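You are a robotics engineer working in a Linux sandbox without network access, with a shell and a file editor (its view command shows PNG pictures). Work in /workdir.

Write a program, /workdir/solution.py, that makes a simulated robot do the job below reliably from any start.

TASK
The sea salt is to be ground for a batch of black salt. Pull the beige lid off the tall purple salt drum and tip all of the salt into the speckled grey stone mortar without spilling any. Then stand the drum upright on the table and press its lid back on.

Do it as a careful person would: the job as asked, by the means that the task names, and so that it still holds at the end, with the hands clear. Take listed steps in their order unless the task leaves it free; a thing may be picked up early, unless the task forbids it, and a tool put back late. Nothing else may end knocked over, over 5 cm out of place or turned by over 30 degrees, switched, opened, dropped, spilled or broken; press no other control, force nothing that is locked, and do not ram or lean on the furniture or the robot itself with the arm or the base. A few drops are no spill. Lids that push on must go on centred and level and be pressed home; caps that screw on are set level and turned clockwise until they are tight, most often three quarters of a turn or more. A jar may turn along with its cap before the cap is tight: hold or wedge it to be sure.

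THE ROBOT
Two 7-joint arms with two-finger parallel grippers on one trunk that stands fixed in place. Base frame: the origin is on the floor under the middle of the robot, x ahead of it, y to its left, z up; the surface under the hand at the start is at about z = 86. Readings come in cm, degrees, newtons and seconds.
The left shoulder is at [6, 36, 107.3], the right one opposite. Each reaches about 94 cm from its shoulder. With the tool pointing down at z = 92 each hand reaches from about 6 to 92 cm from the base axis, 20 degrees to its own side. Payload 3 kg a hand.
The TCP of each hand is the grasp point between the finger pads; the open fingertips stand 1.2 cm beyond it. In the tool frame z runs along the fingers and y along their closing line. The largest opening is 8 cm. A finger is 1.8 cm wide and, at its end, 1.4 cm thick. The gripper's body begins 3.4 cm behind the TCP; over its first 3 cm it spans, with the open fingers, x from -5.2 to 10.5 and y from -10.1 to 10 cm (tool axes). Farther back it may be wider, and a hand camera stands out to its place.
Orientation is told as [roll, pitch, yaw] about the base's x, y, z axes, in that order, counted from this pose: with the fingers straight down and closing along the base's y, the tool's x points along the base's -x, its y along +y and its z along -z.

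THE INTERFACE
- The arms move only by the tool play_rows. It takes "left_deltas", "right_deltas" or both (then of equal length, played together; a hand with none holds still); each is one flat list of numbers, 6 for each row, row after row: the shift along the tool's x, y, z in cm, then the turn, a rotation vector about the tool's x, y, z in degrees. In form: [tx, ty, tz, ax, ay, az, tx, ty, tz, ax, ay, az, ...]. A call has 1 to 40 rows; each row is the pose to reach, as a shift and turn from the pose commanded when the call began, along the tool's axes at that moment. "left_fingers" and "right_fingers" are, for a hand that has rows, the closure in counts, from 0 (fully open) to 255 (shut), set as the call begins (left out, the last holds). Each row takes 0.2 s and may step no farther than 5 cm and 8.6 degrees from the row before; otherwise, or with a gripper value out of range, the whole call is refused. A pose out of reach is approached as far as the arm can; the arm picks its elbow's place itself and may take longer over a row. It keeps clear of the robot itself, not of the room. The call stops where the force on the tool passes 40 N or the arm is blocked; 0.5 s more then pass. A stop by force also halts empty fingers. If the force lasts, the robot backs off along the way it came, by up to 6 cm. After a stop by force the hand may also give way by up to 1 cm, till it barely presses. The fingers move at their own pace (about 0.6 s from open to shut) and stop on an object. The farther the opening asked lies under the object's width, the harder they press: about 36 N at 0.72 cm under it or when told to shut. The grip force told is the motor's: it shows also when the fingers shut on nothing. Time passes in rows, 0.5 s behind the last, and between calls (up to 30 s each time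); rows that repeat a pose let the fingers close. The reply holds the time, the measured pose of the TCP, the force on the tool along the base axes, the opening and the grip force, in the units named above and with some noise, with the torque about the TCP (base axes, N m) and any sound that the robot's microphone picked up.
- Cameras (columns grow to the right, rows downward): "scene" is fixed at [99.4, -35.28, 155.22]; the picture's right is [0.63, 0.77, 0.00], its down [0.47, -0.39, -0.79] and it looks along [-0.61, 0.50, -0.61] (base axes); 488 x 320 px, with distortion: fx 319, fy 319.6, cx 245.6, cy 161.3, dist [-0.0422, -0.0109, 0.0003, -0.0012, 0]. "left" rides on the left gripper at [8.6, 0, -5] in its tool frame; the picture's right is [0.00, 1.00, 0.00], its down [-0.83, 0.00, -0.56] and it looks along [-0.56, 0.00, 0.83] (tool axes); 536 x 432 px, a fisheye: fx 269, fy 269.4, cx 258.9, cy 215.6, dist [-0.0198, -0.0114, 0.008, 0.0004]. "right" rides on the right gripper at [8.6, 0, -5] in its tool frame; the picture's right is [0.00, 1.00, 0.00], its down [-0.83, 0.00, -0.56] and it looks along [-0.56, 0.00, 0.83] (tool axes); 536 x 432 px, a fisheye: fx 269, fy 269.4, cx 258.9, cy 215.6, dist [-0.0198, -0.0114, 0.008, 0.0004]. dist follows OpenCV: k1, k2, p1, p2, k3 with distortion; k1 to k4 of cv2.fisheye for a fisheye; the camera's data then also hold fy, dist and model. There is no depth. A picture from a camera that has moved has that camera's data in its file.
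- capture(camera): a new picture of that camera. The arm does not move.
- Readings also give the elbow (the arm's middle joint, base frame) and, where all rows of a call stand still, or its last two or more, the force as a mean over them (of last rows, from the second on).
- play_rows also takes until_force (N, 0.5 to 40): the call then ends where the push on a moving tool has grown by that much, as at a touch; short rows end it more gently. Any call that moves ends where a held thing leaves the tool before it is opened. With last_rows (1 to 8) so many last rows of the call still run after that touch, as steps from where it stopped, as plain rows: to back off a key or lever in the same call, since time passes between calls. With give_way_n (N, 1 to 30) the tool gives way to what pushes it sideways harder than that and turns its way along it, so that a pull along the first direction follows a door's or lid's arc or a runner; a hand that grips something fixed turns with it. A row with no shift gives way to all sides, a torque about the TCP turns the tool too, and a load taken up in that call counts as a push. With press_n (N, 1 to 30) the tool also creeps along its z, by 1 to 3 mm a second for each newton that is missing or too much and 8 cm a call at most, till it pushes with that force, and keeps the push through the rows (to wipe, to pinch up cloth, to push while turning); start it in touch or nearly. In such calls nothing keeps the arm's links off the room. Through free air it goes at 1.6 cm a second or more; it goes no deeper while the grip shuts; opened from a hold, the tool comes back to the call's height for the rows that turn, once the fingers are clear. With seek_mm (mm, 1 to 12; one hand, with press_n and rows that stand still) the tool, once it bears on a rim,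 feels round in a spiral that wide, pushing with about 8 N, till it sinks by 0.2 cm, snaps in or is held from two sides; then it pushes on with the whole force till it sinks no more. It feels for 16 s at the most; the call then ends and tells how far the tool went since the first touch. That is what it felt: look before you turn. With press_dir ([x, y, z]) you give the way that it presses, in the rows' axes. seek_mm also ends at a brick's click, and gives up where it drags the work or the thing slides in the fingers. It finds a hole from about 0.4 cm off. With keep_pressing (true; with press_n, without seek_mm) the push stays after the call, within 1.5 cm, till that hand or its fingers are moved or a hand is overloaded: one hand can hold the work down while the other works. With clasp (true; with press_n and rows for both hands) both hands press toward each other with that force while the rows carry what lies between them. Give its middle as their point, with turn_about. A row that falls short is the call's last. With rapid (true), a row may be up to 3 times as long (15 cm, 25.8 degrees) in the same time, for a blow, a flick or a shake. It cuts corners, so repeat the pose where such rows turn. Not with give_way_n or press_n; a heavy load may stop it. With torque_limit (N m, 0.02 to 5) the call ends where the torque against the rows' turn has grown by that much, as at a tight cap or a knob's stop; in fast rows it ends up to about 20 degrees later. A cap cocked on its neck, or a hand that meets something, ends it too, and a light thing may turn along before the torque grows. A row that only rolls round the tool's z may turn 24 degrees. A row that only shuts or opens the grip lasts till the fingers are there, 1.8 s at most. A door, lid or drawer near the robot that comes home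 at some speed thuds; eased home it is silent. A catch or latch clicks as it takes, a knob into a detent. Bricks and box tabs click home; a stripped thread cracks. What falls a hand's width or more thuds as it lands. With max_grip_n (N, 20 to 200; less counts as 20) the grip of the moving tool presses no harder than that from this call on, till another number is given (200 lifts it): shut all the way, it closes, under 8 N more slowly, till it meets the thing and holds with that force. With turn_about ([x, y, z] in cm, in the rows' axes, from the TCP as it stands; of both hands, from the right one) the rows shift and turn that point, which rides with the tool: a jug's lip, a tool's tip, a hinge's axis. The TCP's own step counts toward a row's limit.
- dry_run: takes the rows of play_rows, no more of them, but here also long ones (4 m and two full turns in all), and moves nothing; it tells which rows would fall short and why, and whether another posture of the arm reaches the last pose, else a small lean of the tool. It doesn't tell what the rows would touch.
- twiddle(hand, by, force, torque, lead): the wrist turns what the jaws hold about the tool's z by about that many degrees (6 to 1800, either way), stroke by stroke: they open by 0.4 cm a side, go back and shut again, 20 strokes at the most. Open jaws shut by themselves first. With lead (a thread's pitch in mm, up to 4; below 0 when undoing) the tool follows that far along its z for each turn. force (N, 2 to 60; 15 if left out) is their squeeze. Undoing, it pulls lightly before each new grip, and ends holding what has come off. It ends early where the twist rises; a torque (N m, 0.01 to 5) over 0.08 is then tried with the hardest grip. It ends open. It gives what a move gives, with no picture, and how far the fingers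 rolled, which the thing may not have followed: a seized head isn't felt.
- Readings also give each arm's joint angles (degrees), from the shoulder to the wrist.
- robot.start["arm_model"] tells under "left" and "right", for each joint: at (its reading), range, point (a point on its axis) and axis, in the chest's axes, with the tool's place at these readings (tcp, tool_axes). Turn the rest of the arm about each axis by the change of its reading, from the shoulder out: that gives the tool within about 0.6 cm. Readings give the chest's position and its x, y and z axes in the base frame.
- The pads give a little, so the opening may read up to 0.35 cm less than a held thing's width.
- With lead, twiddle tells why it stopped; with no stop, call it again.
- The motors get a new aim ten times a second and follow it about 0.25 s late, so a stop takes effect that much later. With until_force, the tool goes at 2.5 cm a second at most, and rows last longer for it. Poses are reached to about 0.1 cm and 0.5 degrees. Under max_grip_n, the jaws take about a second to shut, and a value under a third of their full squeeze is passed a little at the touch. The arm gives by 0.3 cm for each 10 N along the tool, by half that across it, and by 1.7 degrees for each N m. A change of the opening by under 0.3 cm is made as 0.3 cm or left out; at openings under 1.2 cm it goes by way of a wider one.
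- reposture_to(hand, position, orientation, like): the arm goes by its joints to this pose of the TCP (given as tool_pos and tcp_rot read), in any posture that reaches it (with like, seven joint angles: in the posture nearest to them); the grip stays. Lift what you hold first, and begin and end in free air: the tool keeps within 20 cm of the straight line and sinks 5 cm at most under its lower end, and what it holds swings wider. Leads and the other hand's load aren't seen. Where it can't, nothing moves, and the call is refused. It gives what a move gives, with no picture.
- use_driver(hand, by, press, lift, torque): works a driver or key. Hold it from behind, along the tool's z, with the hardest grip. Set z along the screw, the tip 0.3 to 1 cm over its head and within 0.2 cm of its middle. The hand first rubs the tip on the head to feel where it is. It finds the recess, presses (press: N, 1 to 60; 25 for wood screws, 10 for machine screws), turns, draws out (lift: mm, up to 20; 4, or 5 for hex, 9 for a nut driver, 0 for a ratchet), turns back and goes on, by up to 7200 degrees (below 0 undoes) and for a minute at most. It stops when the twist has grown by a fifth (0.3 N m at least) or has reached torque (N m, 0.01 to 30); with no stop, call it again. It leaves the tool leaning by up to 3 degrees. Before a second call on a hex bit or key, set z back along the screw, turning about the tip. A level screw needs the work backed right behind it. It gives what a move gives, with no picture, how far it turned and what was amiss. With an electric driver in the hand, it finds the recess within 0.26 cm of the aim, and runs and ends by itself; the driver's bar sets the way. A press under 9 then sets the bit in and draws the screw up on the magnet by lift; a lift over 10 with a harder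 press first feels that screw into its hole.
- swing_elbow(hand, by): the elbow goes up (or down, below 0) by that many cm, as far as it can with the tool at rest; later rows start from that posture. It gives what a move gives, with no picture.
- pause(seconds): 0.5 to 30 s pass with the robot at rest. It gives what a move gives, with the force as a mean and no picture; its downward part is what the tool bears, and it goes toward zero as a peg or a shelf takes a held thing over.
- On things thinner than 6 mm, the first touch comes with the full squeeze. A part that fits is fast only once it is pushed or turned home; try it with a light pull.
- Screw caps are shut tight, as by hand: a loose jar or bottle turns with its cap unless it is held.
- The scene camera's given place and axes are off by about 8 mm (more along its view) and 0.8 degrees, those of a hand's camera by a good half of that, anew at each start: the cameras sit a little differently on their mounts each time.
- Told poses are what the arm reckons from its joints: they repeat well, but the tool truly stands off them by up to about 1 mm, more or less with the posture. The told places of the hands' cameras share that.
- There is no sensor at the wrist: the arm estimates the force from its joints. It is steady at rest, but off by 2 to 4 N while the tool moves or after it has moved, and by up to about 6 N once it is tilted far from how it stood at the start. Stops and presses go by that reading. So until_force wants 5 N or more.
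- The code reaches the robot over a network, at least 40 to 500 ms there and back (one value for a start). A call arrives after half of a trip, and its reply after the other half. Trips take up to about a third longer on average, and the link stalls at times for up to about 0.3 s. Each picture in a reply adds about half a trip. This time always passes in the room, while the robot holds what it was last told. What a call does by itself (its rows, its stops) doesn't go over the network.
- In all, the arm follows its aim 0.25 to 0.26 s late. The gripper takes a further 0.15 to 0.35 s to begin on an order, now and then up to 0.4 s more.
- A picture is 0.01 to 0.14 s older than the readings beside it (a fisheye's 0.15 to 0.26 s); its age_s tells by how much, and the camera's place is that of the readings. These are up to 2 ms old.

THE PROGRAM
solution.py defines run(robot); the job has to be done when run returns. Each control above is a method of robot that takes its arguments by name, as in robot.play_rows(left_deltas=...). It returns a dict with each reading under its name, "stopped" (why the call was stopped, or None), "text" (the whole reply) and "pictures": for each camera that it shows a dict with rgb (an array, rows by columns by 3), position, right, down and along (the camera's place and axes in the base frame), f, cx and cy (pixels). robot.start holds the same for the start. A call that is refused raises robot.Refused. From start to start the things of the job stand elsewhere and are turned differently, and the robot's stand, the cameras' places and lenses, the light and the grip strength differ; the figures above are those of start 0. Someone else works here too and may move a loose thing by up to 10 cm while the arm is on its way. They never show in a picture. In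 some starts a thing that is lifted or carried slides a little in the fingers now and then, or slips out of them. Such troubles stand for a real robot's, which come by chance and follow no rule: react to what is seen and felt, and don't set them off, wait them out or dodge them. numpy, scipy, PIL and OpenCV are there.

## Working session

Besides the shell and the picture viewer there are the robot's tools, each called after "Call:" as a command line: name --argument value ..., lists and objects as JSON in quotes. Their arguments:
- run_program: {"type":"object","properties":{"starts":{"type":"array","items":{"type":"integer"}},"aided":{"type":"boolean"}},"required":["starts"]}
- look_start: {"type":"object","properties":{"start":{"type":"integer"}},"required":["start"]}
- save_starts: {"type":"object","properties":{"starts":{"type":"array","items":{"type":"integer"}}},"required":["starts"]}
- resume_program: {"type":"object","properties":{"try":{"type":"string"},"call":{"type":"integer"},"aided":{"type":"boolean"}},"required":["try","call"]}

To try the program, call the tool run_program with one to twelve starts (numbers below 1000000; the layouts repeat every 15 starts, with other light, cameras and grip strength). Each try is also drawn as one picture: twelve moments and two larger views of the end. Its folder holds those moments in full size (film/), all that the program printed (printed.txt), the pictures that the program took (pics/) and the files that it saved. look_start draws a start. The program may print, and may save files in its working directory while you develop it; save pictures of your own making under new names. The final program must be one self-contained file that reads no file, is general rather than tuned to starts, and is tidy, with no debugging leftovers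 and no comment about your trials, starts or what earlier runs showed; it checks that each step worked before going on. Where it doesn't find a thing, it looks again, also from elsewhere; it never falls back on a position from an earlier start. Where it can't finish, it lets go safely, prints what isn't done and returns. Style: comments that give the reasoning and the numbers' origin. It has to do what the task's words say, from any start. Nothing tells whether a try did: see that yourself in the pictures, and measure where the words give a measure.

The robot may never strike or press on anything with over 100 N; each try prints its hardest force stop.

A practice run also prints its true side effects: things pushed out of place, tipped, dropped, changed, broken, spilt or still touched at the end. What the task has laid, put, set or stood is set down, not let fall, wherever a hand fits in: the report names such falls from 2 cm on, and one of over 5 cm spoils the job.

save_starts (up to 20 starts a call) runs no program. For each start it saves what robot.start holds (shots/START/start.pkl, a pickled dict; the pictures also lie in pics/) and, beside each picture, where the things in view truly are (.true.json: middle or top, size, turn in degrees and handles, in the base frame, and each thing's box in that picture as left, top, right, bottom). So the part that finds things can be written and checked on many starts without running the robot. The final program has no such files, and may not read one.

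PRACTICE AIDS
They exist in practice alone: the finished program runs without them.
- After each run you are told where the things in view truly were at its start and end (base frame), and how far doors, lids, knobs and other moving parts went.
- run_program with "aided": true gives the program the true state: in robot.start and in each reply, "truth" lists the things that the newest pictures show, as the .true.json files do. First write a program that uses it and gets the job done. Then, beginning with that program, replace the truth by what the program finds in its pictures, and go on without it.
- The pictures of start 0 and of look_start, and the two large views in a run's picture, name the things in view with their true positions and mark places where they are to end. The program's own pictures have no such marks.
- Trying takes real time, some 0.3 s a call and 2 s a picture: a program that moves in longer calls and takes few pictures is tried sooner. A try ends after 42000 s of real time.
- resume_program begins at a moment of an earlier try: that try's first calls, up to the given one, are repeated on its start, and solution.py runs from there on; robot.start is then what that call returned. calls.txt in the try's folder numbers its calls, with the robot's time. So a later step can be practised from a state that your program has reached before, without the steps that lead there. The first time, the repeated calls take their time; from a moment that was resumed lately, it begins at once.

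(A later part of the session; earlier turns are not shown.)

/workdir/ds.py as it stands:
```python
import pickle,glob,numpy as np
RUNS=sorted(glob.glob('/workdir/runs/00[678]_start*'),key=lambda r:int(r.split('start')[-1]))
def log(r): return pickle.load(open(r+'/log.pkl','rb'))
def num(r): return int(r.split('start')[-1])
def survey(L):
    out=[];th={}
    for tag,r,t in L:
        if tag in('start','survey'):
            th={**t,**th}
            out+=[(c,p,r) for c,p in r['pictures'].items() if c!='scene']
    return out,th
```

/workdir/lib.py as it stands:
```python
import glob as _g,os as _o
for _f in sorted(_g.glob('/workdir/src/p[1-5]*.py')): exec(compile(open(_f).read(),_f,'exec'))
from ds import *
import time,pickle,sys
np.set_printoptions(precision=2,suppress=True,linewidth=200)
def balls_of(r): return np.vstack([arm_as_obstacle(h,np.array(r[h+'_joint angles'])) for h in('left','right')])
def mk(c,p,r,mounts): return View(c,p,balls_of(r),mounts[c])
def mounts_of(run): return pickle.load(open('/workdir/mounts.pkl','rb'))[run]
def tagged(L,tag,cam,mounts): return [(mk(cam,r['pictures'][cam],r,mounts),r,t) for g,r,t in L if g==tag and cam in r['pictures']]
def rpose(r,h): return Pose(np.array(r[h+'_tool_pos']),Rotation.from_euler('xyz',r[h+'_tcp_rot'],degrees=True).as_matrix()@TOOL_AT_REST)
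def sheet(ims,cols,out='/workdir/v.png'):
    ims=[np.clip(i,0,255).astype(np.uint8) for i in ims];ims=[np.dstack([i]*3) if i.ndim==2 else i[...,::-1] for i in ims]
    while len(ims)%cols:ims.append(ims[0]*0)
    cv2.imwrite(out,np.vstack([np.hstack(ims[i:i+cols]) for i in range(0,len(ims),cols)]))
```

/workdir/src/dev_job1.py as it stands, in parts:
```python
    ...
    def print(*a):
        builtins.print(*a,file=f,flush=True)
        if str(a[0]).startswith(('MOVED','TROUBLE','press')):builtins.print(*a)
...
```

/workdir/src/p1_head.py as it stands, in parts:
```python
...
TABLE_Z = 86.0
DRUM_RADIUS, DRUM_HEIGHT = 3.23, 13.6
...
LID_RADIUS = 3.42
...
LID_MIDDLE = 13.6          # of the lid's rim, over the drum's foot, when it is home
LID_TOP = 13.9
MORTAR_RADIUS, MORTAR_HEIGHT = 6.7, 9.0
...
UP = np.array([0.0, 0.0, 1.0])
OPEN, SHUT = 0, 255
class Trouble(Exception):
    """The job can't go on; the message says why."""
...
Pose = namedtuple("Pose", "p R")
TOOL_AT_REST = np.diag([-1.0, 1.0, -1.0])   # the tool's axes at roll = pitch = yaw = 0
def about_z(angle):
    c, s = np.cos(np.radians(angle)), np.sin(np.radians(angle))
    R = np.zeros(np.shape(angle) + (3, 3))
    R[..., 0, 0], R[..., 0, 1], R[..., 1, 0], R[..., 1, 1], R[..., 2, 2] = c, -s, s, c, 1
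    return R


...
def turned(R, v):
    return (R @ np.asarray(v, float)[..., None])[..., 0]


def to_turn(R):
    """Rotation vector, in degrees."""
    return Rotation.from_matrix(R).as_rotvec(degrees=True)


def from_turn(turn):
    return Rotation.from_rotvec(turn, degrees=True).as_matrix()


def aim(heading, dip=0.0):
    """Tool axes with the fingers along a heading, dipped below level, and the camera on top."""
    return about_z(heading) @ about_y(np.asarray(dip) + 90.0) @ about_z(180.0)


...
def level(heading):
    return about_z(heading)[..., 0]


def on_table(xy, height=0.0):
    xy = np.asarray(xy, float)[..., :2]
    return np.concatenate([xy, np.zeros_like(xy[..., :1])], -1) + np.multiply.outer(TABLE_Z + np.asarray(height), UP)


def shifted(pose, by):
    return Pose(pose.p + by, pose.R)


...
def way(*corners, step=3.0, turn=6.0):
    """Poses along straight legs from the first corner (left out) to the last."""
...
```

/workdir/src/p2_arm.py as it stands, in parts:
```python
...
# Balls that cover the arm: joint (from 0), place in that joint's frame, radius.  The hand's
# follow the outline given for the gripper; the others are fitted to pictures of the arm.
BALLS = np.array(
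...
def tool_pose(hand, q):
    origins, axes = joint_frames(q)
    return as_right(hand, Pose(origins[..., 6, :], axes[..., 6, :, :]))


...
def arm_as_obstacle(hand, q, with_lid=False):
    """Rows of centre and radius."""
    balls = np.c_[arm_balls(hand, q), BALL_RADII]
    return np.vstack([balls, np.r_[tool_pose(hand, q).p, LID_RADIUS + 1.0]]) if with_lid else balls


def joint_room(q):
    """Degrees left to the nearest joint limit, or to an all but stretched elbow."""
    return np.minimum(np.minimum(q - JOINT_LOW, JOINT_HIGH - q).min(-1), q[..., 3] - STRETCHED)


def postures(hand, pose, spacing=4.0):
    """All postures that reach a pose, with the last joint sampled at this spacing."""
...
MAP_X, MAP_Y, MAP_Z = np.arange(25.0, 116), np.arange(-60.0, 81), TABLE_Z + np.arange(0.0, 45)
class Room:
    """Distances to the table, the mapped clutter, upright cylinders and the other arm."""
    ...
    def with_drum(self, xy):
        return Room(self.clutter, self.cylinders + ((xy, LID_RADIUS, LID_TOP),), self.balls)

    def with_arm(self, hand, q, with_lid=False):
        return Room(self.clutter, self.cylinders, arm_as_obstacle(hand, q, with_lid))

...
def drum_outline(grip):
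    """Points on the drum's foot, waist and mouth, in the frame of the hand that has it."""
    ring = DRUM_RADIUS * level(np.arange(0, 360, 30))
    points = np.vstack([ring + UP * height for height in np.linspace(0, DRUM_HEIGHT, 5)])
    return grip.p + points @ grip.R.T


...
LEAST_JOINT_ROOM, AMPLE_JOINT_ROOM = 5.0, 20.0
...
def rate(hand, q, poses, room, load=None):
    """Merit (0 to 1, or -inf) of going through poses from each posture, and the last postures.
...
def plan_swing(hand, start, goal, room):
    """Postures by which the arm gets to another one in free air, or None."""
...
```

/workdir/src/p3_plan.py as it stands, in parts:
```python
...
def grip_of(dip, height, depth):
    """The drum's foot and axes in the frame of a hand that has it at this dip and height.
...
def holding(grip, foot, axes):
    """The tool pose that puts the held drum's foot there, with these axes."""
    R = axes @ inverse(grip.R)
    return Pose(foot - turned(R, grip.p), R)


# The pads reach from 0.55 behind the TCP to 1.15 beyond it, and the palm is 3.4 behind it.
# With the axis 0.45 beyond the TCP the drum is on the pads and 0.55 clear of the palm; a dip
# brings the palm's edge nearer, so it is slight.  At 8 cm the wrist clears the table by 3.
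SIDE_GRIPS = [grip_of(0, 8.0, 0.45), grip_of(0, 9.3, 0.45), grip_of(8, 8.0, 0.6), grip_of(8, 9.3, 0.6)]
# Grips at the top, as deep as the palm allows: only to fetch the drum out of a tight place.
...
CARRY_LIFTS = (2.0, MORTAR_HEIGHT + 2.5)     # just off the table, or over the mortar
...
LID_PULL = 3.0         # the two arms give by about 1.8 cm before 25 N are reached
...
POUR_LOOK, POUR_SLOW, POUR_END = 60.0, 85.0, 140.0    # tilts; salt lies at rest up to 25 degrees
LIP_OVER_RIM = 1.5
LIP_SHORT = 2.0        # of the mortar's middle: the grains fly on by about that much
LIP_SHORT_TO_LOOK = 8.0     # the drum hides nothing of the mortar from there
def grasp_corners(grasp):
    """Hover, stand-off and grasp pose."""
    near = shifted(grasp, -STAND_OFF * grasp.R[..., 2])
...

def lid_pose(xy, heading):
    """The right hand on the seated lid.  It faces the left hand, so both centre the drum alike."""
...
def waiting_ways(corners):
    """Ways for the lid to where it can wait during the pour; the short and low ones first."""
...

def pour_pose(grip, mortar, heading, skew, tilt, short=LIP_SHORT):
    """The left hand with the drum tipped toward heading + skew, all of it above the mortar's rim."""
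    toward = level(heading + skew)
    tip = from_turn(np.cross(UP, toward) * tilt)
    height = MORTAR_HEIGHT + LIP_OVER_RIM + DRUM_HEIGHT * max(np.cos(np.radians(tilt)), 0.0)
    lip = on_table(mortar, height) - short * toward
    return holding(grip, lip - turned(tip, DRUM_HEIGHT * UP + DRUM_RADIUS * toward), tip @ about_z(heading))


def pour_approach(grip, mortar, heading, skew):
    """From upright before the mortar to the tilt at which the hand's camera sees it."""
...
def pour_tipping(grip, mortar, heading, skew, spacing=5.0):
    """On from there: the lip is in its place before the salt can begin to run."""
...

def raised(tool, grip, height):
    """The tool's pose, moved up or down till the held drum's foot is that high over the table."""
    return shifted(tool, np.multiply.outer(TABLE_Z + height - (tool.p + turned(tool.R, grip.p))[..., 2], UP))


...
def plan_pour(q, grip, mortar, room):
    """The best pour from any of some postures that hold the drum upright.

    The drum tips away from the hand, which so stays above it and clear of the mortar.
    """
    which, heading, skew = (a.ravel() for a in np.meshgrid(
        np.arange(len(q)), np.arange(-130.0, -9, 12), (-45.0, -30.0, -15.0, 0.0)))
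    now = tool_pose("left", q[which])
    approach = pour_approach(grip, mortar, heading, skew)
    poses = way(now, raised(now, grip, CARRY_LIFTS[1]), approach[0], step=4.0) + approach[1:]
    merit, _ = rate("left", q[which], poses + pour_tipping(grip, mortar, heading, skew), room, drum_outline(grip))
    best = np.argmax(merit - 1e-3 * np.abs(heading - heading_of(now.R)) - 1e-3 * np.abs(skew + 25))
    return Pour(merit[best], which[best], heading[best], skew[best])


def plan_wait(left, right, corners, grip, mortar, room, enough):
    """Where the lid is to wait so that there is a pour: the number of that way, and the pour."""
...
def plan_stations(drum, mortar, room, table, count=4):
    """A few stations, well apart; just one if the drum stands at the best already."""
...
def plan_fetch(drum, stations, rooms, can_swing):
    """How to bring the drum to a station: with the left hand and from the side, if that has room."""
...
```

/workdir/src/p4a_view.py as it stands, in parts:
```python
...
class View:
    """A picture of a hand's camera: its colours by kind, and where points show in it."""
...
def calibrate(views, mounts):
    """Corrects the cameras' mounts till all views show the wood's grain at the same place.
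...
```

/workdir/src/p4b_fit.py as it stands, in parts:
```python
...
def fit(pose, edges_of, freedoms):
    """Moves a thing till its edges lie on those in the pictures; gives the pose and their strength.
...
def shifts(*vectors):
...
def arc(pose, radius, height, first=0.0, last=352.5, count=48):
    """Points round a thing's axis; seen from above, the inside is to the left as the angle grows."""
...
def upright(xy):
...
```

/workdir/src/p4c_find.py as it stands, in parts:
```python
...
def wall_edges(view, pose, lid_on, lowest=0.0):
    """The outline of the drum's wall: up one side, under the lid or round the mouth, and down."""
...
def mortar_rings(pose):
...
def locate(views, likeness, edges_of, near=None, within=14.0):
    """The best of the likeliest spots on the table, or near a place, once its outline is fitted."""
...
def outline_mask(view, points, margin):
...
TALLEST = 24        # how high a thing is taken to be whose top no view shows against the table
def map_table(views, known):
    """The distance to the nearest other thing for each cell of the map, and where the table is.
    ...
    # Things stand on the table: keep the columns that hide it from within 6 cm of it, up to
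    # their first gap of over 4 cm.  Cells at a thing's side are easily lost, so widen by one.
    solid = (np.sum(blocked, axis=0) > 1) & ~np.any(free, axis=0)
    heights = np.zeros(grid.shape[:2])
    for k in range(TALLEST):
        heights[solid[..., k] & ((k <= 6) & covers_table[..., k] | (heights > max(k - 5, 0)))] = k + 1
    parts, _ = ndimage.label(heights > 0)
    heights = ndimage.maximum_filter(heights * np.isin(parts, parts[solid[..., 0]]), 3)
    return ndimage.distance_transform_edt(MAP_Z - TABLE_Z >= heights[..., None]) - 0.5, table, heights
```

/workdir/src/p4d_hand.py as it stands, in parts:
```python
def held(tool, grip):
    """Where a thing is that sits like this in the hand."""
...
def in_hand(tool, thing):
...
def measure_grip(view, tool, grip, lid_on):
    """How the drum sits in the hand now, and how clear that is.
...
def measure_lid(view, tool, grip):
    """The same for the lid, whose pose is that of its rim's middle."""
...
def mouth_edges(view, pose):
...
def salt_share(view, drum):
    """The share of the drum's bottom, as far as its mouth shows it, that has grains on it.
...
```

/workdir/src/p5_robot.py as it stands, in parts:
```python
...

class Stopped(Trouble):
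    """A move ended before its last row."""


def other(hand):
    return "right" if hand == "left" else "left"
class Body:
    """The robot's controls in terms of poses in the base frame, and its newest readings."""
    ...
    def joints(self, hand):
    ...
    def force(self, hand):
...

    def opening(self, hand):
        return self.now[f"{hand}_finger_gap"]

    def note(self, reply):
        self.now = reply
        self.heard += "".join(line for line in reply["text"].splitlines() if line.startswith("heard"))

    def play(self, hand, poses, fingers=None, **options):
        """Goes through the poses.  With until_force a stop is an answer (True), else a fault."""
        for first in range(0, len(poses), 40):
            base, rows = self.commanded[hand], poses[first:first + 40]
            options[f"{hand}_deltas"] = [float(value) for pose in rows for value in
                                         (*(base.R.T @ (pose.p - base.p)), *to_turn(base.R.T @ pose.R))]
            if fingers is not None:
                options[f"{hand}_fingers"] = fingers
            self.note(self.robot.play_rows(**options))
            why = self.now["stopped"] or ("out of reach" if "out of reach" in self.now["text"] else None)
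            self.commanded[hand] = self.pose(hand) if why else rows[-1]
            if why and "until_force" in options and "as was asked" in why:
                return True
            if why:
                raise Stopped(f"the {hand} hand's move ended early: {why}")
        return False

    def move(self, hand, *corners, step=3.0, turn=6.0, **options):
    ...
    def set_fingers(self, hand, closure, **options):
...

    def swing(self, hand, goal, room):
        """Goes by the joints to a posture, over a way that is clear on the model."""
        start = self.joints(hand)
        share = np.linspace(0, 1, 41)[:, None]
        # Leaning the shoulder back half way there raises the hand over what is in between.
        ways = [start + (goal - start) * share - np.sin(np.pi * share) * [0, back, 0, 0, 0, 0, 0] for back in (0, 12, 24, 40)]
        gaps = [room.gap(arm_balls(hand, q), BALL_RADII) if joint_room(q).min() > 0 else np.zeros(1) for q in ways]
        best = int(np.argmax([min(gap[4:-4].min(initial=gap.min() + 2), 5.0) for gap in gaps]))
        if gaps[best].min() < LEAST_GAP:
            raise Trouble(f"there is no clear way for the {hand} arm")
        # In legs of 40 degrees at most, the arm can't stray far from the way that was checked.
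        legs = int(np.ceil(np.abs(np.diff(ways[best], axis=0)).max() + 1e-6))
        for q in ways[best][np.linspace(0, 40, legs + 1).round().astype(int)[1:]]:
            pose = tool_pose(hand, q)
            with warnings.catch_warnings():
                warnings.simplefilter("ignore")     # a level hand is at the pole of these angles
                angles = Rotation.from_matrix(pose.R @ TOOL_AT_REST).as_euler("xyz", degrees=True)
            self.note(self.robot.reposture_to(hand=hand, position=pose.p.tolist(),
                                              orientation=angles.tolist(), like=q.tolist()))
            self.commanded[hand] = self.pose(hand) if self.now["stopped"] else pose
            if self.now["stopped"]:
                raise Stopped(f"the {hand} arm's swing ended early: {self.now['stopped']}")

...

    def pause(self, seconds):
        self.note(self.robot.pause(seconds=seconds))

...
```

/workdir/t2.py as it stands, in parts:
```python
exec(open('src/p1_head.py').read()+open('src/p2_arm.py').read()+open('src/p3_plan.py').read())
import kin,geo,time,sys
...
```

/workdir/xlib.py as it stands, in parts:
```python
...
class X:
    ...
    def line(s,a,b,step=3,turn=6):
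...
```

View /workdir/v.png

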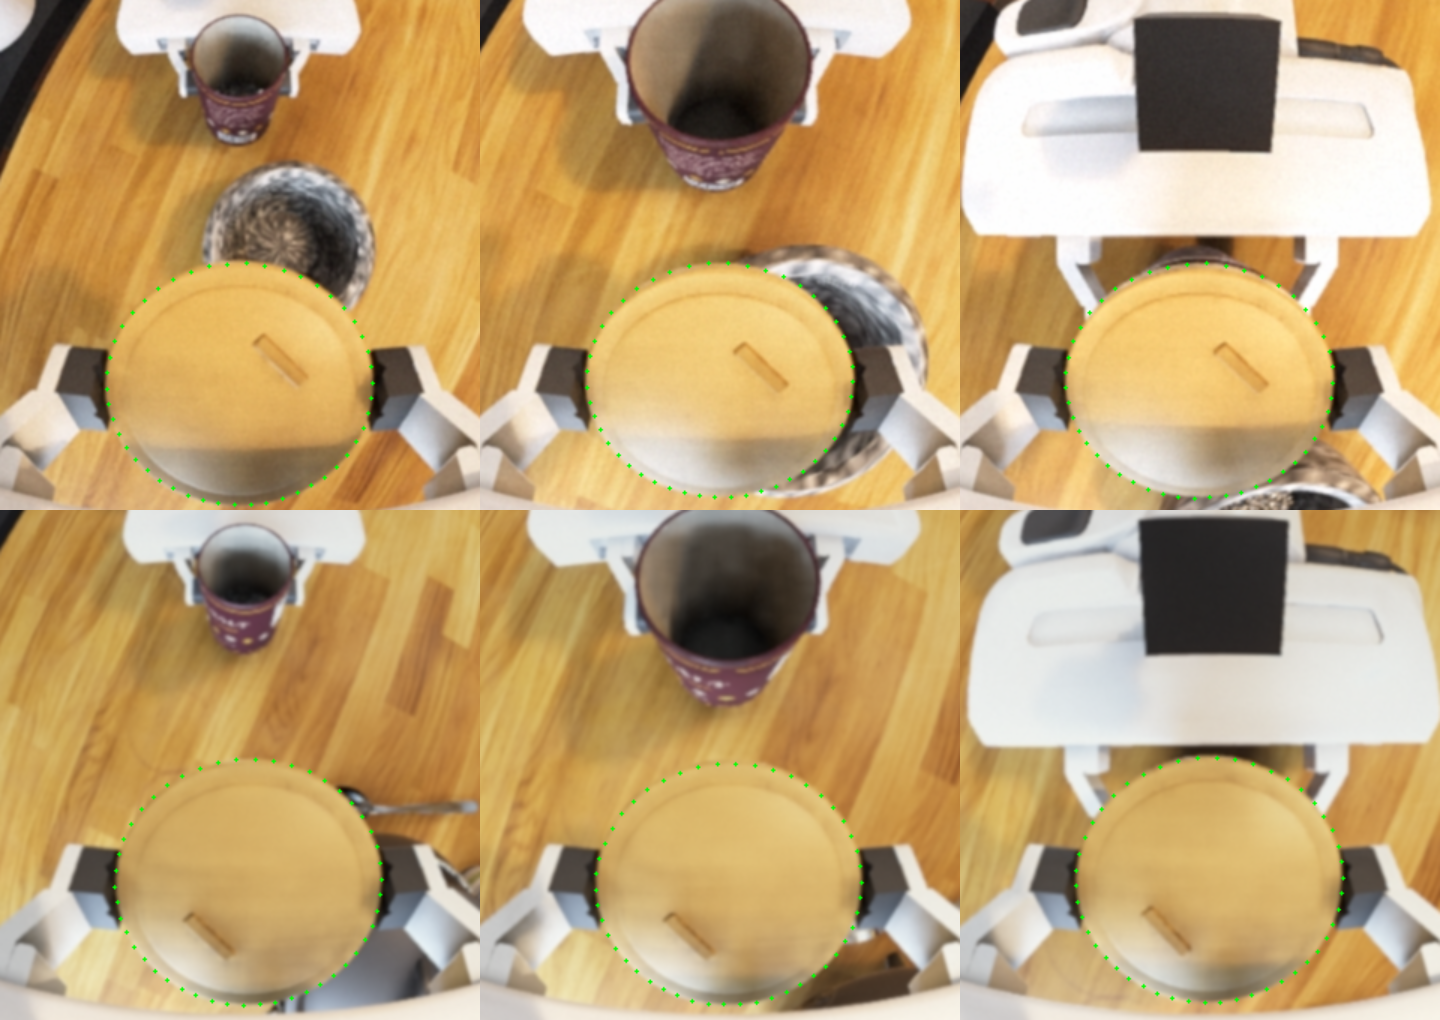

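```bash
cd /workdir && python3 - <<'E'
import re
p='src/p3_plan.py';s=open(p).read()
a=s.index('def pour_pose(');b=s.index('def raised(')
s=s[:a]+'''def pour_pose(grip, mortar, heading, skew, tilt):
    """The left hand with the drum tipped toward heading + skew, all of it above the mortar's rim."""
    toward = level(heading + skew)
    tip = from_turn(np.cross(UP, toward) * tilt)
    height = MORTAR_HEIGHT + LIP_OVER_RIM + DRUM_HEIGHT * max(np.cos(np.radians(tilt)), 0.0)
    # The lip is in its place long before the salt can begin to run.
    short = np.interp(tilt, (POUR_LOOK, POUR_LOOK + 15), (LIP_SHORT_TO_LOOK, LIP_SHORT))
    lip = on_table(mortar, height) - short * toward
    return holding(grip, lip - turned(tip, DRUM_HEIGHT * UP + DRUM_RADIUS * toward), tip @ about_z(heading))


def pour_way(tipping, first, last, spacing=5.0):
    """The poses from one tilt to another; tipping holds the other arguments of pour_pose()."""
    return [pour_pose(*tipping, tilt) for tilt in np.linspace(first, last, int(np.ceil(abs(last - first) / spacing)) + 1)]


'''+s[b:]
s=s.replace('''    approach = pour_approach(grip, mortar, heading, skew)
    poses = way(now, raised(now, grip, CARRY_LIFTS[1]), approach[0], step=4.0) + approach[1:]
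    merit, _ = rate("left", q[which], poses + pour_tipping(grip, mortar, heading, skew), room, drum_outline(grip))
''','''    tipped = pour_way((grip, mortar, heading, skew), 0.0, POUR_END)
    poses = way(now, raised(now, grip, CARRY_LIFTS[1]), tipped[0], step=4.0) + tipped[1:]
    merit, _ = rate("left", q[which], poses, room, drum_outline(grip))
''')
s=s.replace('''# With the axis 0.45 beyond the TCP the drum is on the pads and 0.55 clear of the palm; a dip
# brings the palm's edge nearer, so it is slight.  At 8 cm the wrist clears the table by 3.
SIDE_GRIPS = [grip_of(0, 8.0, 0.45), grip_of(0, 9.3, 0.45), grip_of(8, 8.0, 0.6), grip_of(8, 9.3, 0.6)]''','''# With the axis 0.25 beyond the TCP the drum is amid the pads and 0.35 clear of the palm; a dip
# brings the palm's edge nearer, so it is slight.  At 8 cm the wrist clears the table by 3.
SIDE_GRIPS = [grip_of(0, 8.0, 0.25), grip_of(0, 9.3, 0.25), grip_of(8, 8.0, 0.5), grip_of(8, 9.3, 0.5)]''')
open(p,'w').write(s)

p='src/p5_robot.py';s=open(p).read()
a=s.index('    def swing(self');b=s.index('    def pause(')
s=s[:a]+'''    def swing(self, hand, legs):
        """Goes by the joints through some postures."""
        for q in legs:
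            pose = tool_pose(hand, q)
            with warnings.catch_warnings():
                warnings.simplefilter("ignore")     # a level hand is at the pole of these angles
                angles = Rotation.from_matrix(pose.R @ TOOL_AT_REST).as_euler("xyz", degrees=True)
            self.call("reposture_to", hand=hand, position=pose.p.tolist(), orientation=angles.tolist(), like=q.tolist())
            self.commanded[hand] = self.pose(hand) if self.now["stopped"] else pose
            if self.now["stopped"]:
                raise Trouble(f"the {hand} arm's swing ended early: {self.now['stopped']}")

    def pause(self, seconds):
        self.call("pause", seconds=seconds)

    def picture(self, camera):
        self.pause(0.5)       # a picture is up to 0.26 s older than the place told with it
        return self.robot.capture(camera=camera)["pictures"][camera]


'''
s=s.replace('''class Stopped(Trouble):
    """A move ended before its last row."""


''','''HANDS = ("left", "right")


''').replace('raise Stopped','raise Trouble')
s=s.replace('''    def note(self, reply):
        self.now = reply
        self.heard += "".join(line for line in reply["text"].splitlines() if line.startswith("heard"))
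''','''    def holds(self, hand):
        """Drum and lid read 6.2 to 7.0 across; the fingers open to 8."""
        return 5.8 < self.now[f"{hand}_finger_gap"] < 7.4

    def call(self, control, **arguments):
        try:
            self.now = getattr(self.robot, control)(**arguments)
        except self.robot.Refused as refusal:
            raise Trouble(f"{control} was refused: {refusal}") from refusal
        self.heard += "".join(line for line in self.now["text"].splitlines() if line.startswith("heard"))
''').replace('''    def opening(self, hand):
        return self.now[f"{hand}_finger_gap"]

''','').replace('self.note(self.robot.play_rows(**options))','self.call("play_rows", **options)')
open(p,'w').write(s)

p='src/p4c_find.py';s=open(p).read()
s=s.replace("- 0.5, table, heights\n","- 0.5, table\n")
open(p,'w').write(s)
E
cat > src/p6_job.py <<'E'
# ---------------------------------------------------------------------------- the job

# Places, headings and dips from which the hands' cameras see the table from four sides.
# Each hand rests at its first, out of the other's way and with the table in view.
LOOKOUTS = {"left": (((64, 24, 124), -65, 55), ((84, 22, 122), -80, 55)),
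            "right": (((48, -26, 126), 55, 30), ((62, -10, 126), 90, 55))}
# Each new round of the job looks from somewhat else.
LOOKOUT_SHIFTS = ((0, 0, 0), (4, 6, 2), (-4, -5, -2), (3, -6, 3), (-3, 5, 0))

CLEAR = 0.35       # outlines that are there have a clearness over 0.5 or so, others under 0.2
IN_PLACE = 1.2     # three times the error of a place seen from the lookouts
TOUCH = 10.0       # well over the 2 to 6 N by which the force is told wrongly


def apart(a, b):
    return np.linalg.norm(a[:2] - b[:2])


class Job:
    """The steps of the job, and what is known of the things so far."""

    def __init__(self, robot):
        self.body = Body(robot)
        self.mounts = {hand: np.zeros(6) for hand in HANDS}
        self.table_views, self.first_views = [], [self.view(hand, robot.start["pictures"][hand]) for hand in HANDS]
        self.clutter = np.zeros((len(MAP_X), len(MAP_Y), 1)) + MAP_Z - TABLE_Z - TALLEST
        self.table = self.drum = self.mortar = self.station = None
        self.rests = {}                         # the postures at the first lookouts
        self.holder = self.grip = None          # the hand that has the drum, and how it sits there
        self.landing = self.tipping = None      # while it is in the air: where it is to stand, and its pour
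        self.lid_grip = None
        self.ways_back = {hand: [] for hand in HANDS}       # by which each hand gets clear, or back to the drum
        self.poured, self.emptied, self.shut = False, False, True

    # ------------------------------------------------------------------------ seeing

    def view(self, hand, picture):
        balls = np.vstack([arm_as_obstacle(arm, self.body.joints(arm)) for arm in HANDS])
        return View(hand, picture, balls, self.mounts[hand])

    def look(self, hand):
        return self.view(hand, self.body.picture(hand))

    def drum_edges(self, view, pose):
        return wall_edges(view, pose, lid_on=self.lid_grip is None)

    def survey(self, shift):
        """Finds the drum and the mortar, and maps what else stands on the table."""
        self.drum = self.mortar = self.station = None
        views, self.first_views = self.first_views, []
        for hand, number in (("right", 0), ("left", 1), ("left", 0), ("right", 1)):
            place, heading, dip = LOOKOUTS[hand][number]
            self.swing_to(hand, Pose(np.add(place, shift), aim(heading, dip)))
            views.append(self.look(hand))
            if number == 0:
                self.rests[hand] = self.body.joints(hand)
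        self.swing("right", self.rests["right"])
        self.table_views += views
        calibrate(self.table_views, self.mounts)
        drum = locate(views, drum_likeness, self.drum_edges)
        if drum.likeness < 0.3 or drum.clearness < 0.45:
            raise Trouble("no salt drum is seen standing on the table")
        mortar = locate(views, mortar_likeness, mortar_edges)
        if mortar.likeness < 0.5 or mortar.clearness < 0.55:
            raise Trouble("no mortar is seen on the table")
        self.drum, self.mortar = drum.xy, mortar.xy
        drum_rings = np.vstack([arc(upright(self.drum), LID_RADIUS, height) for height in (0.0, LID_TOP)])
        self.clutter, self.table = map_table(views, [drum_rings, mortar_rings(upright(self.mortar))])

    def find_drum(self, views):
        """Corrects the drum's place by new pictures."""
        drum, clear = fit(upright(self.drum), lambda pose: [edge for view in views for edge in self.drum_edges(view, pose)],
                          shifts((1, 0, 0), (0, 1, 0)))
        if clear < CLEAR or apart(drum.p, self.drum) > IN_PLACE:
            raise Trouble("the drum doesn't stand where it stood")
        self.drum = drum.p[:2]

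    def find_mortar(self, views):
        """The mortar's place by new pictures, or None; anyone may have moved it by 10 cm."""
        mortar = locate(views, mortar_likeness, mortar_edges, near=self.mortar)
        return mortar.xy if mortar.likeness > 0.4 and mortar.clearness > CLEAR else None

    def check_grip(self):
        """Measures how the drum sits in the hand, since it may have slid; gives that picture."""
        view = self.look(self.holder)
        grip, clear = measure_grip(view, self.body.pose(self.holder), self.grip, lid_on=self.lid_grip is None)
        if not self.body.holds(self.holder):
            raise Trouble("the drum has slipped out of the hand")
        if clear > 0.3:
            self.grip = grip
        return view

    def check_lid(self):
        """The same for the lid."""
        view = self.look("right")
        grip, clear = measure_lid(view, self.body.pose("right"), self.lid_grip)
        if not self.body.holds("right"):
            raise Trouble("the lid has slipped out of the hand")
        if clear > 0.5:
            self.lid_grip = grip
        return view

    # ------------------------------------------------------------------------ getting about

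    def room(self, hand=None):
        """What is in the way, but for the drum; for one hand, the other arm is too."""
        if self.mortar is None:       # till they are found, drum and mortar may be anywhere
            room = Room(np.minimum(self.clutter, MAP_Z - TABLE_Z - LID_TOP))
        else:
            room = Room(self.clutter, [(self.mortar, MORTAR_RADIUS, MORTAR_HEIGHT)])
        if hand is None:
            return room
        return room.with_arm(other(hand), self.body.joints(other(hand)), with_lid=hand == "left" and self.lid_grip is not None)

    def legs_to(self, hand, goal):
        """A clear way to a posture, straight or by the hand's rest; None if there is none."""
        room, start = self.room(hand), self.body.joints(hand)
        room = room if self.drum is None else room.with_drum(self.drum)
        legs = plan_swing(hand, start, goal, room)
        if legs is None and hand in self.rests:
            halves = plan_swing(hand, start, self.rests[hand], room), plan_swing(hand, self.rests[hand], goal, room)
            legs = None if None in halves else halves[0] + halves[1]
        return legs

    def swing(self, hand, *goals):
        """Goes to the first of some postures to which there is a clear way."""
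        for goal in goals:
            legs = self.legs_to(hand, goal)
            if legs is not None:
                return self.body.swing(hand, legs)
        raise Trouble(f"there is no clear way for the {hand} arm")

    def swing_to(self, hand, pose):
        """The same for a pose: roomy postures near the resting or the present one come first."""
        q = postures(hand, pose)
        near = self.rests.get(hand, self.body.joints(hand))
        cost = np.linalg.norm(q - near, axis=1) + 10 * np.maximum(AMPLE_JOINT_ROOM - joint_room(q), 0)
        self.swing(hand, *q[np.argsort(cost)[:30:3]])

    def is_clear(self, hand, corners, load=None):
        poses = way(self.body.commanded[hand], *corners)
        return rate(hand, self.body.joints(hand)[None], poses, self.room(hand), load)[0][0] > 0

    def let_go(self, hand):
        """Opens the hand and takes it up and away."""
        if self.ways_back[hand]:
            self.body.set_fingers(hand, OPEN)
            self.holder = None if self.holder == hand else self.holder
            self.body.move(hand, *self.ways_back[hand])
            self.ways_back[hand] = []

    # ------------------------------------------------------------------------ the drum

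    def grasp(self, hand, grip, heading, hover):
        """Takes hold of the standing drum, with a new look at each stage of the way."""
        def corners():
            return grasp_corners(holding(grip, on_table(self.drum), about_z(heading)))

        self.swing(hand, hover)
        views = [self.look(arm) for arm in HANDS]
        self.find_drum(views)
        mortar = self.find_mortar(views)        # the arm may hide it; then the way down is felt
        if mortar is not None and apart(mortar, self.mortar) > IN_PLACE:
            raise Trouble("the mortar doesn't stand where it stood")
        self.ways_back[hand] = [corners()[0]]
        if self.body.move(hand, *corners()[:2], until_force=TOUCH):
            raise Trouble(f"the {hand} hand met something on its way to the drum")
        self.find_drum([self.look(hand)])
        self.ways_back[hand] = corners()[1::-1]
        self.body.move(hand, *corners()[1:], step=1.0)
        self.body.set_fingers(hand, SHUT)
        if not self.body.holds(hand):
            raise Trouble("the fingers missed the drum")
        self.holder, self.grip = hand, grip

    def lift_drum(self, heading, height):
        self.landing = (self.drum, heading, height)
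        self.body.move(self.holder, raised(self.body.commanded[self.holder], self.grip, height), step=1.0)

    def stand_drum(self):
        """Rights the drum, takes it over its place and lowers it till the table bears it."""
        if self.landing is None:
            return
        hand, (xy, heading, height) = self.holder, self.landing
        if self.tipping is not None:
            tilt = np.degrees(np.arccos(np.clip(held(self.body.commanded[hand], self.tipping[0]).R[2, 2], -1, 1)))
            self.body.move(hand, *pour_way(self.tipping, tilt, 0.0), step=2.0)
            self.tipping = None
        self.body.move(hand, holding(self.grip, on_table(xy, height), about_z(heading)), step=2.0)
        self.check_grip()
        goal = holding(self.grip, on_table(xy), about_z(heading))
        self.body.move(hand, shifted(goal, 1.8 * UP), step=2.0)
        for _ in range(3):        # the force told jumps now and then, so a touch too high is tried again
            touched = self.body.move(hand, shifted(goal, -1.0 * UP), step=0.3, until_force=6.0)
            foot = held(self.body.pose(hand), self.grip).p
            if foot[2] < TABLE_Z + 0.6:
                break
        if not touched or foot[2] >= TABLE_Z + 0.6:
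            raise Trouble("the drum doesn't come to stand on the table")
        self.drum, self.landing = foot[:2], None
        self.ways_back[hand] = grasp_corners(self.body.commanded[hand])[1::-1]

    def take_drum(self):
        """Ends with the drum in the left hand, standing where it can be opened, poured and shut."""
        stations = plan_stations(self.drum, self.mortar, self.room(), self.table)
        if not stations:
            raise Trouble("there is no place on the table from which the arms can pour")
        self.station = stations[0]
        if not np.allclose(self.station.xy, self.drum):
            fetch = plan_fetch(self.drum, stations, {hand: self.room(hand) for hand in HANDS},
                               lambda hand, q: self.legs_to(hand, q) is not None)
            if fetch is None:
                raise Trouble("neither hand has room to take the drum")
            self.station = fetch.station
            self.grasp(fetch.hand, fetch.grip, fetch.heading, fetch.hover)
            self.lift_drum(fetch.heading, fetch.lift)
            self.body.move(fetch.hand, holding(self.grip, on_table(self.station.xy, fetch.lift), about_z(fetch.last_heading)), step=2.0)
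            self.landing = (self.station.xy, fetch.last_heading, fetch.lift)
            self.stand_drum()
            self.let_go(fetch.hand)
            if fetch.hand == "right":
                self.swing("right", self.rests["right"])
        self.grasp("left", self.station.grip, self.station.heading, self.station.left)

    def regrasp(self):
        """Lets the standing drum settle and takes it as planned, however it had slid in the hand."""
        self.body.set_fingers("left", OPEN)
        corners = grasp_corners(holding(self.station.grip, on_table(self.drum), about_z(self.station.heading)))
        self.body.move("left", corners[2], step=0.5)
        self.body.set_fingers("left", SHUT)
        self.grip, self.ways_back["left"] = self.station.grip, corners[1::-1]

    # ------------------------------------------------------------------------ the lid

    def lid_corners(self):
        return lid_corners(lid_pose(self.drum, self.station.heading))

    def pull_lid(self):
        corners = self.lid_corners()
        self.swing("right", self.station.right)
        self.ways_back["right"] = [corners.away, corners.high]
        self.body.move("right", corners.high, corners.away, corners.off)
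        self.ways_back["right"] = [corners.off, corners.away, corners.high]
        self.body.move("right", corners.seated, step=1.0)
        self.body.set_fingers("right", SHUT)
        if not self.body.holds("right"):
            raise Trouble("the fingers missed the lid")
        self.lid_grip = in_hand(corners.seated, Pose(on_table(self.drum, LID_MIDDLE), np.eye(3)))
        self.shut, self.lid_way = False, []
        self.body.move("right", corners.off, step=0.3)

    def peek(self):
        """Looks past the lid into the drum; gives the drum's pose in that picture and its share of salt."""
        self.body.move("right", *self.lid_way[::-1], self.lid_corners().peek)
        self.lid_way = []
        view = self.check_lid()
        drum, clear = fit(upright(self.drum), lambda pose: mouth_edges(view, pose), shifts(*np.diag([1.5, 1.5, 0.5])))
        if clear < CLEAR:
            raise Trouble("the drum's open mouth isn't seen")
        return drum, salt_share(view, drum)

    def press_lid(self, drum):
        """Sets the lid on the mouth and presses till it snaps home, or with 28 N; tells whether it did."""
        R = self.lid_corners().seated.R

        def seat(height):       # drum and lid were seen by one camera, so its errors cancel
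            return Pose(drum.p + (LID_MIDDLE + height) * UP - R @ self.lid_grip.p, R)

        self.body.move("right", seat(LID_PULL), seat(1.5), step=1.5)
        self.check_lid()
        self.body.heard, unloaded = "", self.body.force("right")[2]
        for height in np.arange(0.6, -2.0, -0.15):        # each step adds 6 N at most
            self.body.move("right", seat(height), step=0.3)
            if "snap" in self.body.heard or self.body.force("right")[2] - unloaded > 28.0:
                break
        self.body.move("right", seat(0.0), step=0.3)
        return "snap" in self.body.heard

    def shut_drum(self):
        if self.lid_grip is None:
            return
        for tries_left in (2, 1, 0):
            self.shut = self.press_lid(self.peek()[0])
            if self.shut or not tries_left:
                break
            self.body.move("right", self.lid_corners().off, step=0.3)
        self.lid_grip = None

    # ------------------------------------------------------------------------ the salt

    def aim_pour(self, tilt):
        """Looks at the mortar and the grip once more, and aims the rest of the pour by them."""
        view = self.check_grip()
        tool = self.body.pose("left")
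        view.depth[outline_mask(view, tool.p + drum_outline(self.grip) @ tool.R.T, 8)] = 0
        mortar = self.find_mortar([view])
        if mortar is None:
            raise Trouble("the mortar isn't under the drum")
        self.mortar = mortar
        tipping = (self.grip, mortar, *self.tipping[2:])
        if not self.is_clear("left", pour_way(tipping, tilt, POUR_END), drum_outline(self.grip)):
            raise Trouble("the mortar now stands where this pour can't reach it")
        self.tipping = tipping

    def pour(self):
        corners = self.lid_corners()
        number, plan = plan_wait(self.body.joints("left"), self.body.joints("right"), corners,
                                 self.grip, self.mortar, self.room(), enough=0.6)
        if plan.merit <= 0:
            raise Trouble("there is no clear way to pour")
        self.lid_way = waiting_ways(corners)[number]
        self.body.move("right", *self.lid_way)
        self.lift_drum(self.station.heading, CARRY_LIFTS[1])
        self.tipping = (self.grip, self.mortar, plan.heading, plan.skew)
        self.body.move("left", *pour_way(self.tipping, 0.0, POUR_LOOK), step=2.0)
        self.aim_pour(POUR_LOOK)
        self.body.move("left", *pour_way(self.tipping, POUR_LOOK, POUR_SLOW, spacing=2.0), step=1.5)
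        self.aim_pour(POUR_SLOW)
        # At 5 degrees a second the salt creeps to the lip and doesn't shoot or bounce out.
        self.body.move("left", *pour_way(self.tipping, POUR_SLOW, POUR_END, spacing=1.0), step=1.0)
        self.body.pause(1.5)
        self.poured = True

    def empty_drum(self):
        """Pours, and stands the drum again, till its bottom is seen to be bare."""
        for pours_left in (3, 2, 1, 0):
            self.emptied = self.peek()[1] < 0.01 and self.poured
            if self.emptied or not pours_left:
                return
            self.pour()
            self.stand_drum()
            self.regrasp()

    # ------------------------------------------------------------------------ the end of a round

    def put_in_order(self):
        for step in (self.stand_drum, self.shut_drum, lambda: self.let_go("right"), lambda: self.let_go("left")):
            try:
                step()
            except Trouble as trouble:
                print(f"Trouble: {trouble}.")

    def left_to_do(self):
        return ["tip all the salt into the mortar"] * (not self.emptied) + ["press the lid home"] * (not self.shut)


def run(robot):
    job = Job(robot)
    for shift in LOOKOUT_SHIFTS[:2]:
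        try:
            job.survey(shift)
            job.take_drum()
            job.pull_lid()
            job.empty_drum()
        except Trouble as trouble:
            print(f"Trouble: {trouble}.")
        job.put_in_order()
        if not job.left_to_do():
            print("The salt is in the mortar, and the drum stands shut.")
            return
    print("Not done:", "; ".join(job.left_to_do()) + ".")
E
cat > src/dev_log.py <<'E'


# ---- development only
import pickle as _pk, sys as _sys, time as _tm, traceback as _tb
np.set_printoptions(precision=2, suppress=True, linewidth=220)
_f = open('detail.txt', 'w'); _log = []; _th = {}; _B = []
def _say(*a): print(*a, file=_f, flush=True)
def _short(v):
    if isinstance(v, Pose): return f'P{v.p}r{to_turn(v.R)}'
    if isinstance(v, (tuple, list)): return '(' + ' '.join(_short(x) for x in v) + ')'
    if isinstance(v, (float, np.floating)): return f'{v:.3f}'
    return str(v)
def _stack():
    f = _sys._getframe(2); n = []
    while f:
        if f.f_code.co_filename == _stack.__code__.co_filename and f.f_code.co_name not in ('look', 'w', '<listcomp>', 'run', '<lambda>', '_picture'): n.append(f.f_code.co_name)
        f = f.f_back
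    return '/'.join(n[::-1])
def _wrap(name, only=None):
    fn = globals()[name]
    def w(*a, **k):
        t = _tm.process_time(); r = fn(*a, **k); s = _stack()
        if not (only and any(x in s for x in only)): _say(f"{_B[0].now['t']:6.1f} {s} {name} {_tm.process_time()-t:.1f}s", _short(r))
        return r
    globals()[name] = w
for _n in 'locate calibrate measure_grip measure_lid salt_share plan_stations plan_fetch'.split(): _wrap(_n)
_wrap('fit', ('locate', 'measure_')); _wrap('plan_wait', ('plan_station',))
def _picture(self, camera):
    self.pause(0.5); r = self.robot.capture(camera=camera); tag = _stack(); t = {x['name']: x for x in r.get('truth', [])}
    _log.append((tag, {**self.now, 'pictures': r['pictures']}, t)); s = ''
    for n in ('salt drum', 'salt drum lid', 'mortar'):
        if n in t:
            s += f" {n.split()[-1]} {t[n]['centre']} {t[n].get('tilt')}"
            for h in HANDS:
                if self.holds(h) and n != 'mortar' and np.linalg.norm(t[n]['centre'] - self.pose(h).p) < (2.5 if 'lid' in n else 7) and ('lid' in n or h == camera):
                    s += f" in {h} {self.pose(h).R.T @ (t[n]['centre'] - self.pose(h).p)}"
    _say(f"{self.now['t']:6.1f} #{len(_log)-1} {tag} [{camera}]{s} gaps {self.now['left_finger_gap']} {self.now['right_finger_gap']}")
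    return r['pictures'][camera]
Body.picture = _picture
_call = Body.call
def w(self, control, **a):
    if not _B: _B.append(self)
    n = len(self.heard); _call(self, control, **a)
    if self.now['stopped'] or len(self.heard) > n: _say(f"{self.now['t']:6.1f} {_stack()} {control}", str(self.now['stopped'])[:90], self.heard[n:], self.force('left'), self.force('right'))
Body.call = w
_run = run
def run(robot):
    _log.append(('start', dict(robot.start), {x['name']: x for x in robot.start.get('truth', [])}))
    try: _run(robot)
    except Exception: print(_tb.format_exc()[-900:])
    finally: _pk.dump(_log, open('log.pkl', 'wb'))
E
cat > build.sh <<'E'
#!/bin/sh
cd /workdir/src && cat p1_head.py p2_arm.py p3_plan.py p4a_view.py p4b_fit.py p4c_find.py p4d_hand.py p5_robot.py p6_job.py "$@" > ../solution.py && python3 -m py_compile ../solution.py && wc -l ../solution.py
E
chmod +x build.sh; for f in src/p[1-5]*.py; do tail -c 30 $f | od -c | tail -3 | head -2; done | head -0; ./build.sh dev_log.py; python3 -m pyflakes solution.py 2>&1 | head
```

```text
1458 ../solution.py
python3.13: No module named pyflakes
```

Call:
run_program --starts '[30,31]' --aided true

```text
start 30: the program ran to its end; ended at 8 s after 7 calls; force stops 0; side effects: none; picture: runs/010_start30/film.png
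truly, at the start (base frame, cm): salt drum middle [60.8, 11.5, 92.8], turned -99.0 degrees; mortar middle [57.4, 27.7, 90.5], turned -119.0 degrees; oak table top [71.2, -13.6, 86.0], turned -89.0 degrees; salt drum lid middle [60.8, 11.5, 99.6], turned -99.0 degrees; cauldron handle middle [75.5, -23.8, 99.3], turned to -0.0 degrees (shut 0.0, open 207.0)
truly, at the end (base frame, cm): salt drum middle [60.8, 11.5, 92.8], turned -99.0 degrees; mortar middle [57.4, 27.7, 90.5], turned -119.0 degrees; oak table top [71.2, -13.6, 86.0], turned -89.0 degrees; salt drum lid middle [60.8, 11.5, 99.6], turned -99.0 degrees; cauldron handle middle [75.5, -23.8, 99.3], turned to -0.0 degrees (shut 0.0, open 207.0); cauldron lid middle [79.6, -27.5, 104.0], turned -78.0 degrees; iron cauldron middle [79.6, -27.5, 94.3], turned -132.0 degrees
truly, parts that move: cauldron handle turns from 0 (shut) to 207 (open) degrees: -0 at the start, -0 to -0 on the way, -0 at the end
Trouble: there is no clear way for the left arm.
Trouble: there is no clear way for the left arm.
Not done: tip all the salt into the mortar.

start 31: the program ran to its end; ended at 7 s after 7 calls; force stops 0; side effects: none; picture: runs/010_start31/film.png
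truly, at the start (base frame, cm): salt drum middle [69.3, 22.1, 92.8], turned 171.0 degrees; mortar middle [60.3, -0.4, 90.5], turned 174.0 degrees; oak table top [71.2, -8.6, 86.0], turned -89.0 degrees; salt drum lid middle [69.3, 22.1, 99.6], turned 171.0 degrees; cauldron handle middle [75.5, -18.8, 99.3], turned to -0.0 degrees (shut 0.0, open 207.0); cauldron lid middle [79.6, -22.5, 104.0], turned -78.0 degrees; iron cauldron middle [79.6, -22.5, 94.3], turned -132.0 degrees; tablespoon middle [80.3, -11.3, 86.9], turned -158.0 degrees
truly, at the end (base frame, cm): salt drum middle [69.3, 22.1, 92.8], turned 171.0 degrees; mortar middle [60.3, -0.4, 90.5], turned 174.0 degrees; oak table top [71.2, -8.6, 86.0], turned -89.0 degrees; salt drum lid middle [69.3, 22.1, 99.6], turned 171.0 degrees; cauldron handle middle [75.5, -18.8, 99.3], turned to -0.0 degrees (shut 0.0, open 207.0); cauldron lid middle [79.6, -22.5, 104.0], turned -78.0 degrees; iron cauldron middle [79.6, -22.5, 94.3], turned -132.0 degrees
truly, parts that move: cauldron handle turns from 0 (shut) to 207 (open) degrees: -0 at the start, -0 to -0 on the way, -0 at the end
Trouble: there is no clear way for the left arm.
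Trouble: there is no clear way for the left arm.
Not done: tip all the salt into the mortar.
```

```bash
cd /workdir && python3 - <<'E'
from lib import *
for p,h,d in (((84,22,122),-80,55),((78,22,122),-60,55),((80,22,120),-50,50),((80,26,120),-60,45),((82,26,120),-45,40),((78,28,122),-60,45),((84,30,119),-60,40),((64,24,124),-65,55)):
    out=[]
    for s in ((0, 0, 0), (4, 6, 2), (-4, -5, -2), (3, -6, 3), (-3, 5, 0)):
        q=postures('left',Pose(np.add(p,s),aim(h,d)));out.append(joint_room(q).max() if len(q) else -1)
    R=aim(h,d);print(p,h,d,np.array(out),'cam',p+R@[8.6,0,-5])
for p,h,d in(((48, -26, 126), 55, 30), ((62, -10, 126), 90, 55)):
    out=[]
    for s in ((0, 0, 0), (4, 6, 2), (-4, -5, -2), (3, -6, 3), (-3, 5, 0)):
        q=postures('right',Pose(np.add(p,s),aim(h,d)));out.append(joint_room(q).max() if len(q) else -1)
    print(p,np.array(out))
E
```

```text
(84, 22, 122) -80 55 [-1.   -1.   22.   -1.   16.49] cam [ 84.73  17.89 131.03]
(78, 22, 122) -60 55 [18. 14. 18.  6. 22.] cam [ 80.09  18.38 131.03]
(80, 22, 120) -50 50 [18. 10. 22. 14. 18.] cam [ 82.17  19.42 129.36]
(80, 26, 120) -60 45 [22. 18. 26. 14. 30.] cam [ 81.27  23.8  129.62]
(82, 26, 120) -45 40 [18. 14. 26. 18. 22.] cam [ 83.2  24.8 129.8]
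(78, 28, 122) -60 45 [26. 22. 26. 14. 30.] cam [ 79.27  25.8  131.62]
(84, 30, 119) -60 40 [26.   13.21 30.   14.   30.  ] cam [ 84.85  28.53 128.8 ]
(64, 24, 124) -65 55 [30. 30. 30. 22. 34.] cam [ 65.77  20.21 133.03]
(48, -26, 126) [30.   26.   25.39 34.   26.  ]
(62, -10, 126) [34. 26. 42. 38. 30.]
```

```bash
cd /workdir && sed -i 's/((84, 22, 122), -80, 55)/((83, 27, 119), -60, 42)/' src/p6_job.py && ./build.sh dev_log.py
```

```text
1458 ../solution.py
```

Call:
run_program --starts '[30,31]' --aided true

```text
start 30: the program ran to its end; ended at 171 s after 106 calls; force stops 0; side effects: none; picture: runs/011_start30/film.png
truly, at the start (base frame, cm): salt drum middle [60.8, 11.5, 92.8], turned -99.0 degrees; mortar middle [57.4, 27.7, 90.5], turned -119.0 degrees; oak table top [71.2, -13.6, 86.0], turned -89.0 degrees; salt drum lid middle [60.8, 11.5, 99.6], turned -99.0 degrees; cauldron handle middle [75.5, -23.8, 99.3], turned to -0.0 degrees (shut 0.0, open 207.0)
truly, at the end (base frame, cm): salt drum middle [46.0, 4.1, 92.8], turned -74.0 degrees; mortar middle [57.4, 27.7, 90.5], turned -119.0 degrees; oak table top [71.2, -13.6, 86.0], turned -89.0 degrees; cauldron handle middle [75.5, -23.8, 99.3], turned to -0.0 degrees (shut 0.0, open 207.0); salt drum lid middle [46.0, 4.1, 99.6], turned -74.0 degrees; cauldron lid middle [79.6, -27.5, 104.0], turned -78.0 degrees; olive oil cap middle [80.6, 68.3, 112.9], turned 30.0 degrees; grinder head middle [96.5, 15.4, 97.6], turned to 0.0 degrees (shut 0.0, open 360.0); iron cauldron middle [79.6, -27.5, 94.3], turned -132.0 degrees
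truly, parts that move: cauldron handle turns from 0 (shut) to 207 (open) degrees: -0 at the start, -0 to -0 on the way, -0 at the end; grinder head turns from 0 (shut) to 360 (open) degrees: 0 at the start, 0 to 0 on the way, 0 at the end
Trouble: there is no clear way to pour.
Trouble: there is no clear way for the left arm.
Not done: tip all the salt into the mortar.

start 31: the program ran to its end; ended at 192 s after 113 calls; force stops 0; side effects: none; picture: runs/011_start31/film.png
truly, at the start (base frame, cm): salt drum middle [69.3, 22.1, 92.8], turned 171.0 degrees; mortar middle [60.3, -0.4, 90.5], turned 174.0 degrees; oak table top [71.2, -8.6, 86.0], turned -89.0 degrees; salt drum lid middle [69.3, 22.1, 99.6], turned 171.0 degrees; cauldron handle middle [75.5, -18.8, 99.3], turned to -0.0 degrees (shut 0.0, open 207.0); cauldron lid middle [79.6, -22.5, 104.0], turned -78.0 degrees; iron cauldron middle [79.6, -22.5, 94.3], turned -132.0 degrees; tablespoon middle [80.3, -11.3, 86.9], turned -158.0 degrees
truly, at the end (base frame, cm): salt drum middle [60.8, 25.1, 92.8], turned 170.0 degrees; mortar middle [60.3, -0.4, 90.5], turned 174.0 degrees; oak table top [71.2, -8.6, 86.0], turned -89.0 degrees; salt drum lid middle [60.8, 25.1, 99.6], turned 170.0 degrees; cauldron handle middle [75.5, -18.8, 99.3], turned to -0.0 degrees (shut 0.0, open 207.0); grinder head middle [96.5, 20.4, 97.6], turned to 0.0 degrees (shut 0.0, open 360.0); cauldron lid middle [79.6, -22.5, 104.0], turned -78.0 degrees; tablespoon middle [80.3, -11.3, 86.9], turned -158.0 degrees; pepper grinder middle [96.5, 20.4, 91.0], turned -102.0 degrees; grinder cap middle [95.3, 9.0, 86.5], turned -90.0 degrees; iron cauldron middle [79.6, -22.5, 94.3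], turned -132.0 degrees; teaspoon middle [93.9, 33.8, 89.7], turned -106.0 degrees; glass ramekin middle [92.7, 30.2, 87.9], turned -90.0 degrees; charcoal tub lid middle [94.2, -16.9, 94.3], turned -112.0 degrees; charcoal tub middle [94.2, -16.9, 90.2], turned -112.0 degrees
truly, parts that move: cauldron handle turns from 0 (shut) to 207 (open) degrees: -0 at the start, -0 to -0 on the way, -0 at the end; grinder head turns from 0 (shut) to 360 (open) degrees: 0 at the start, 0 to 0 on the way, 0 at the end
The salt is in the mortar, and the drum stands shut.
```

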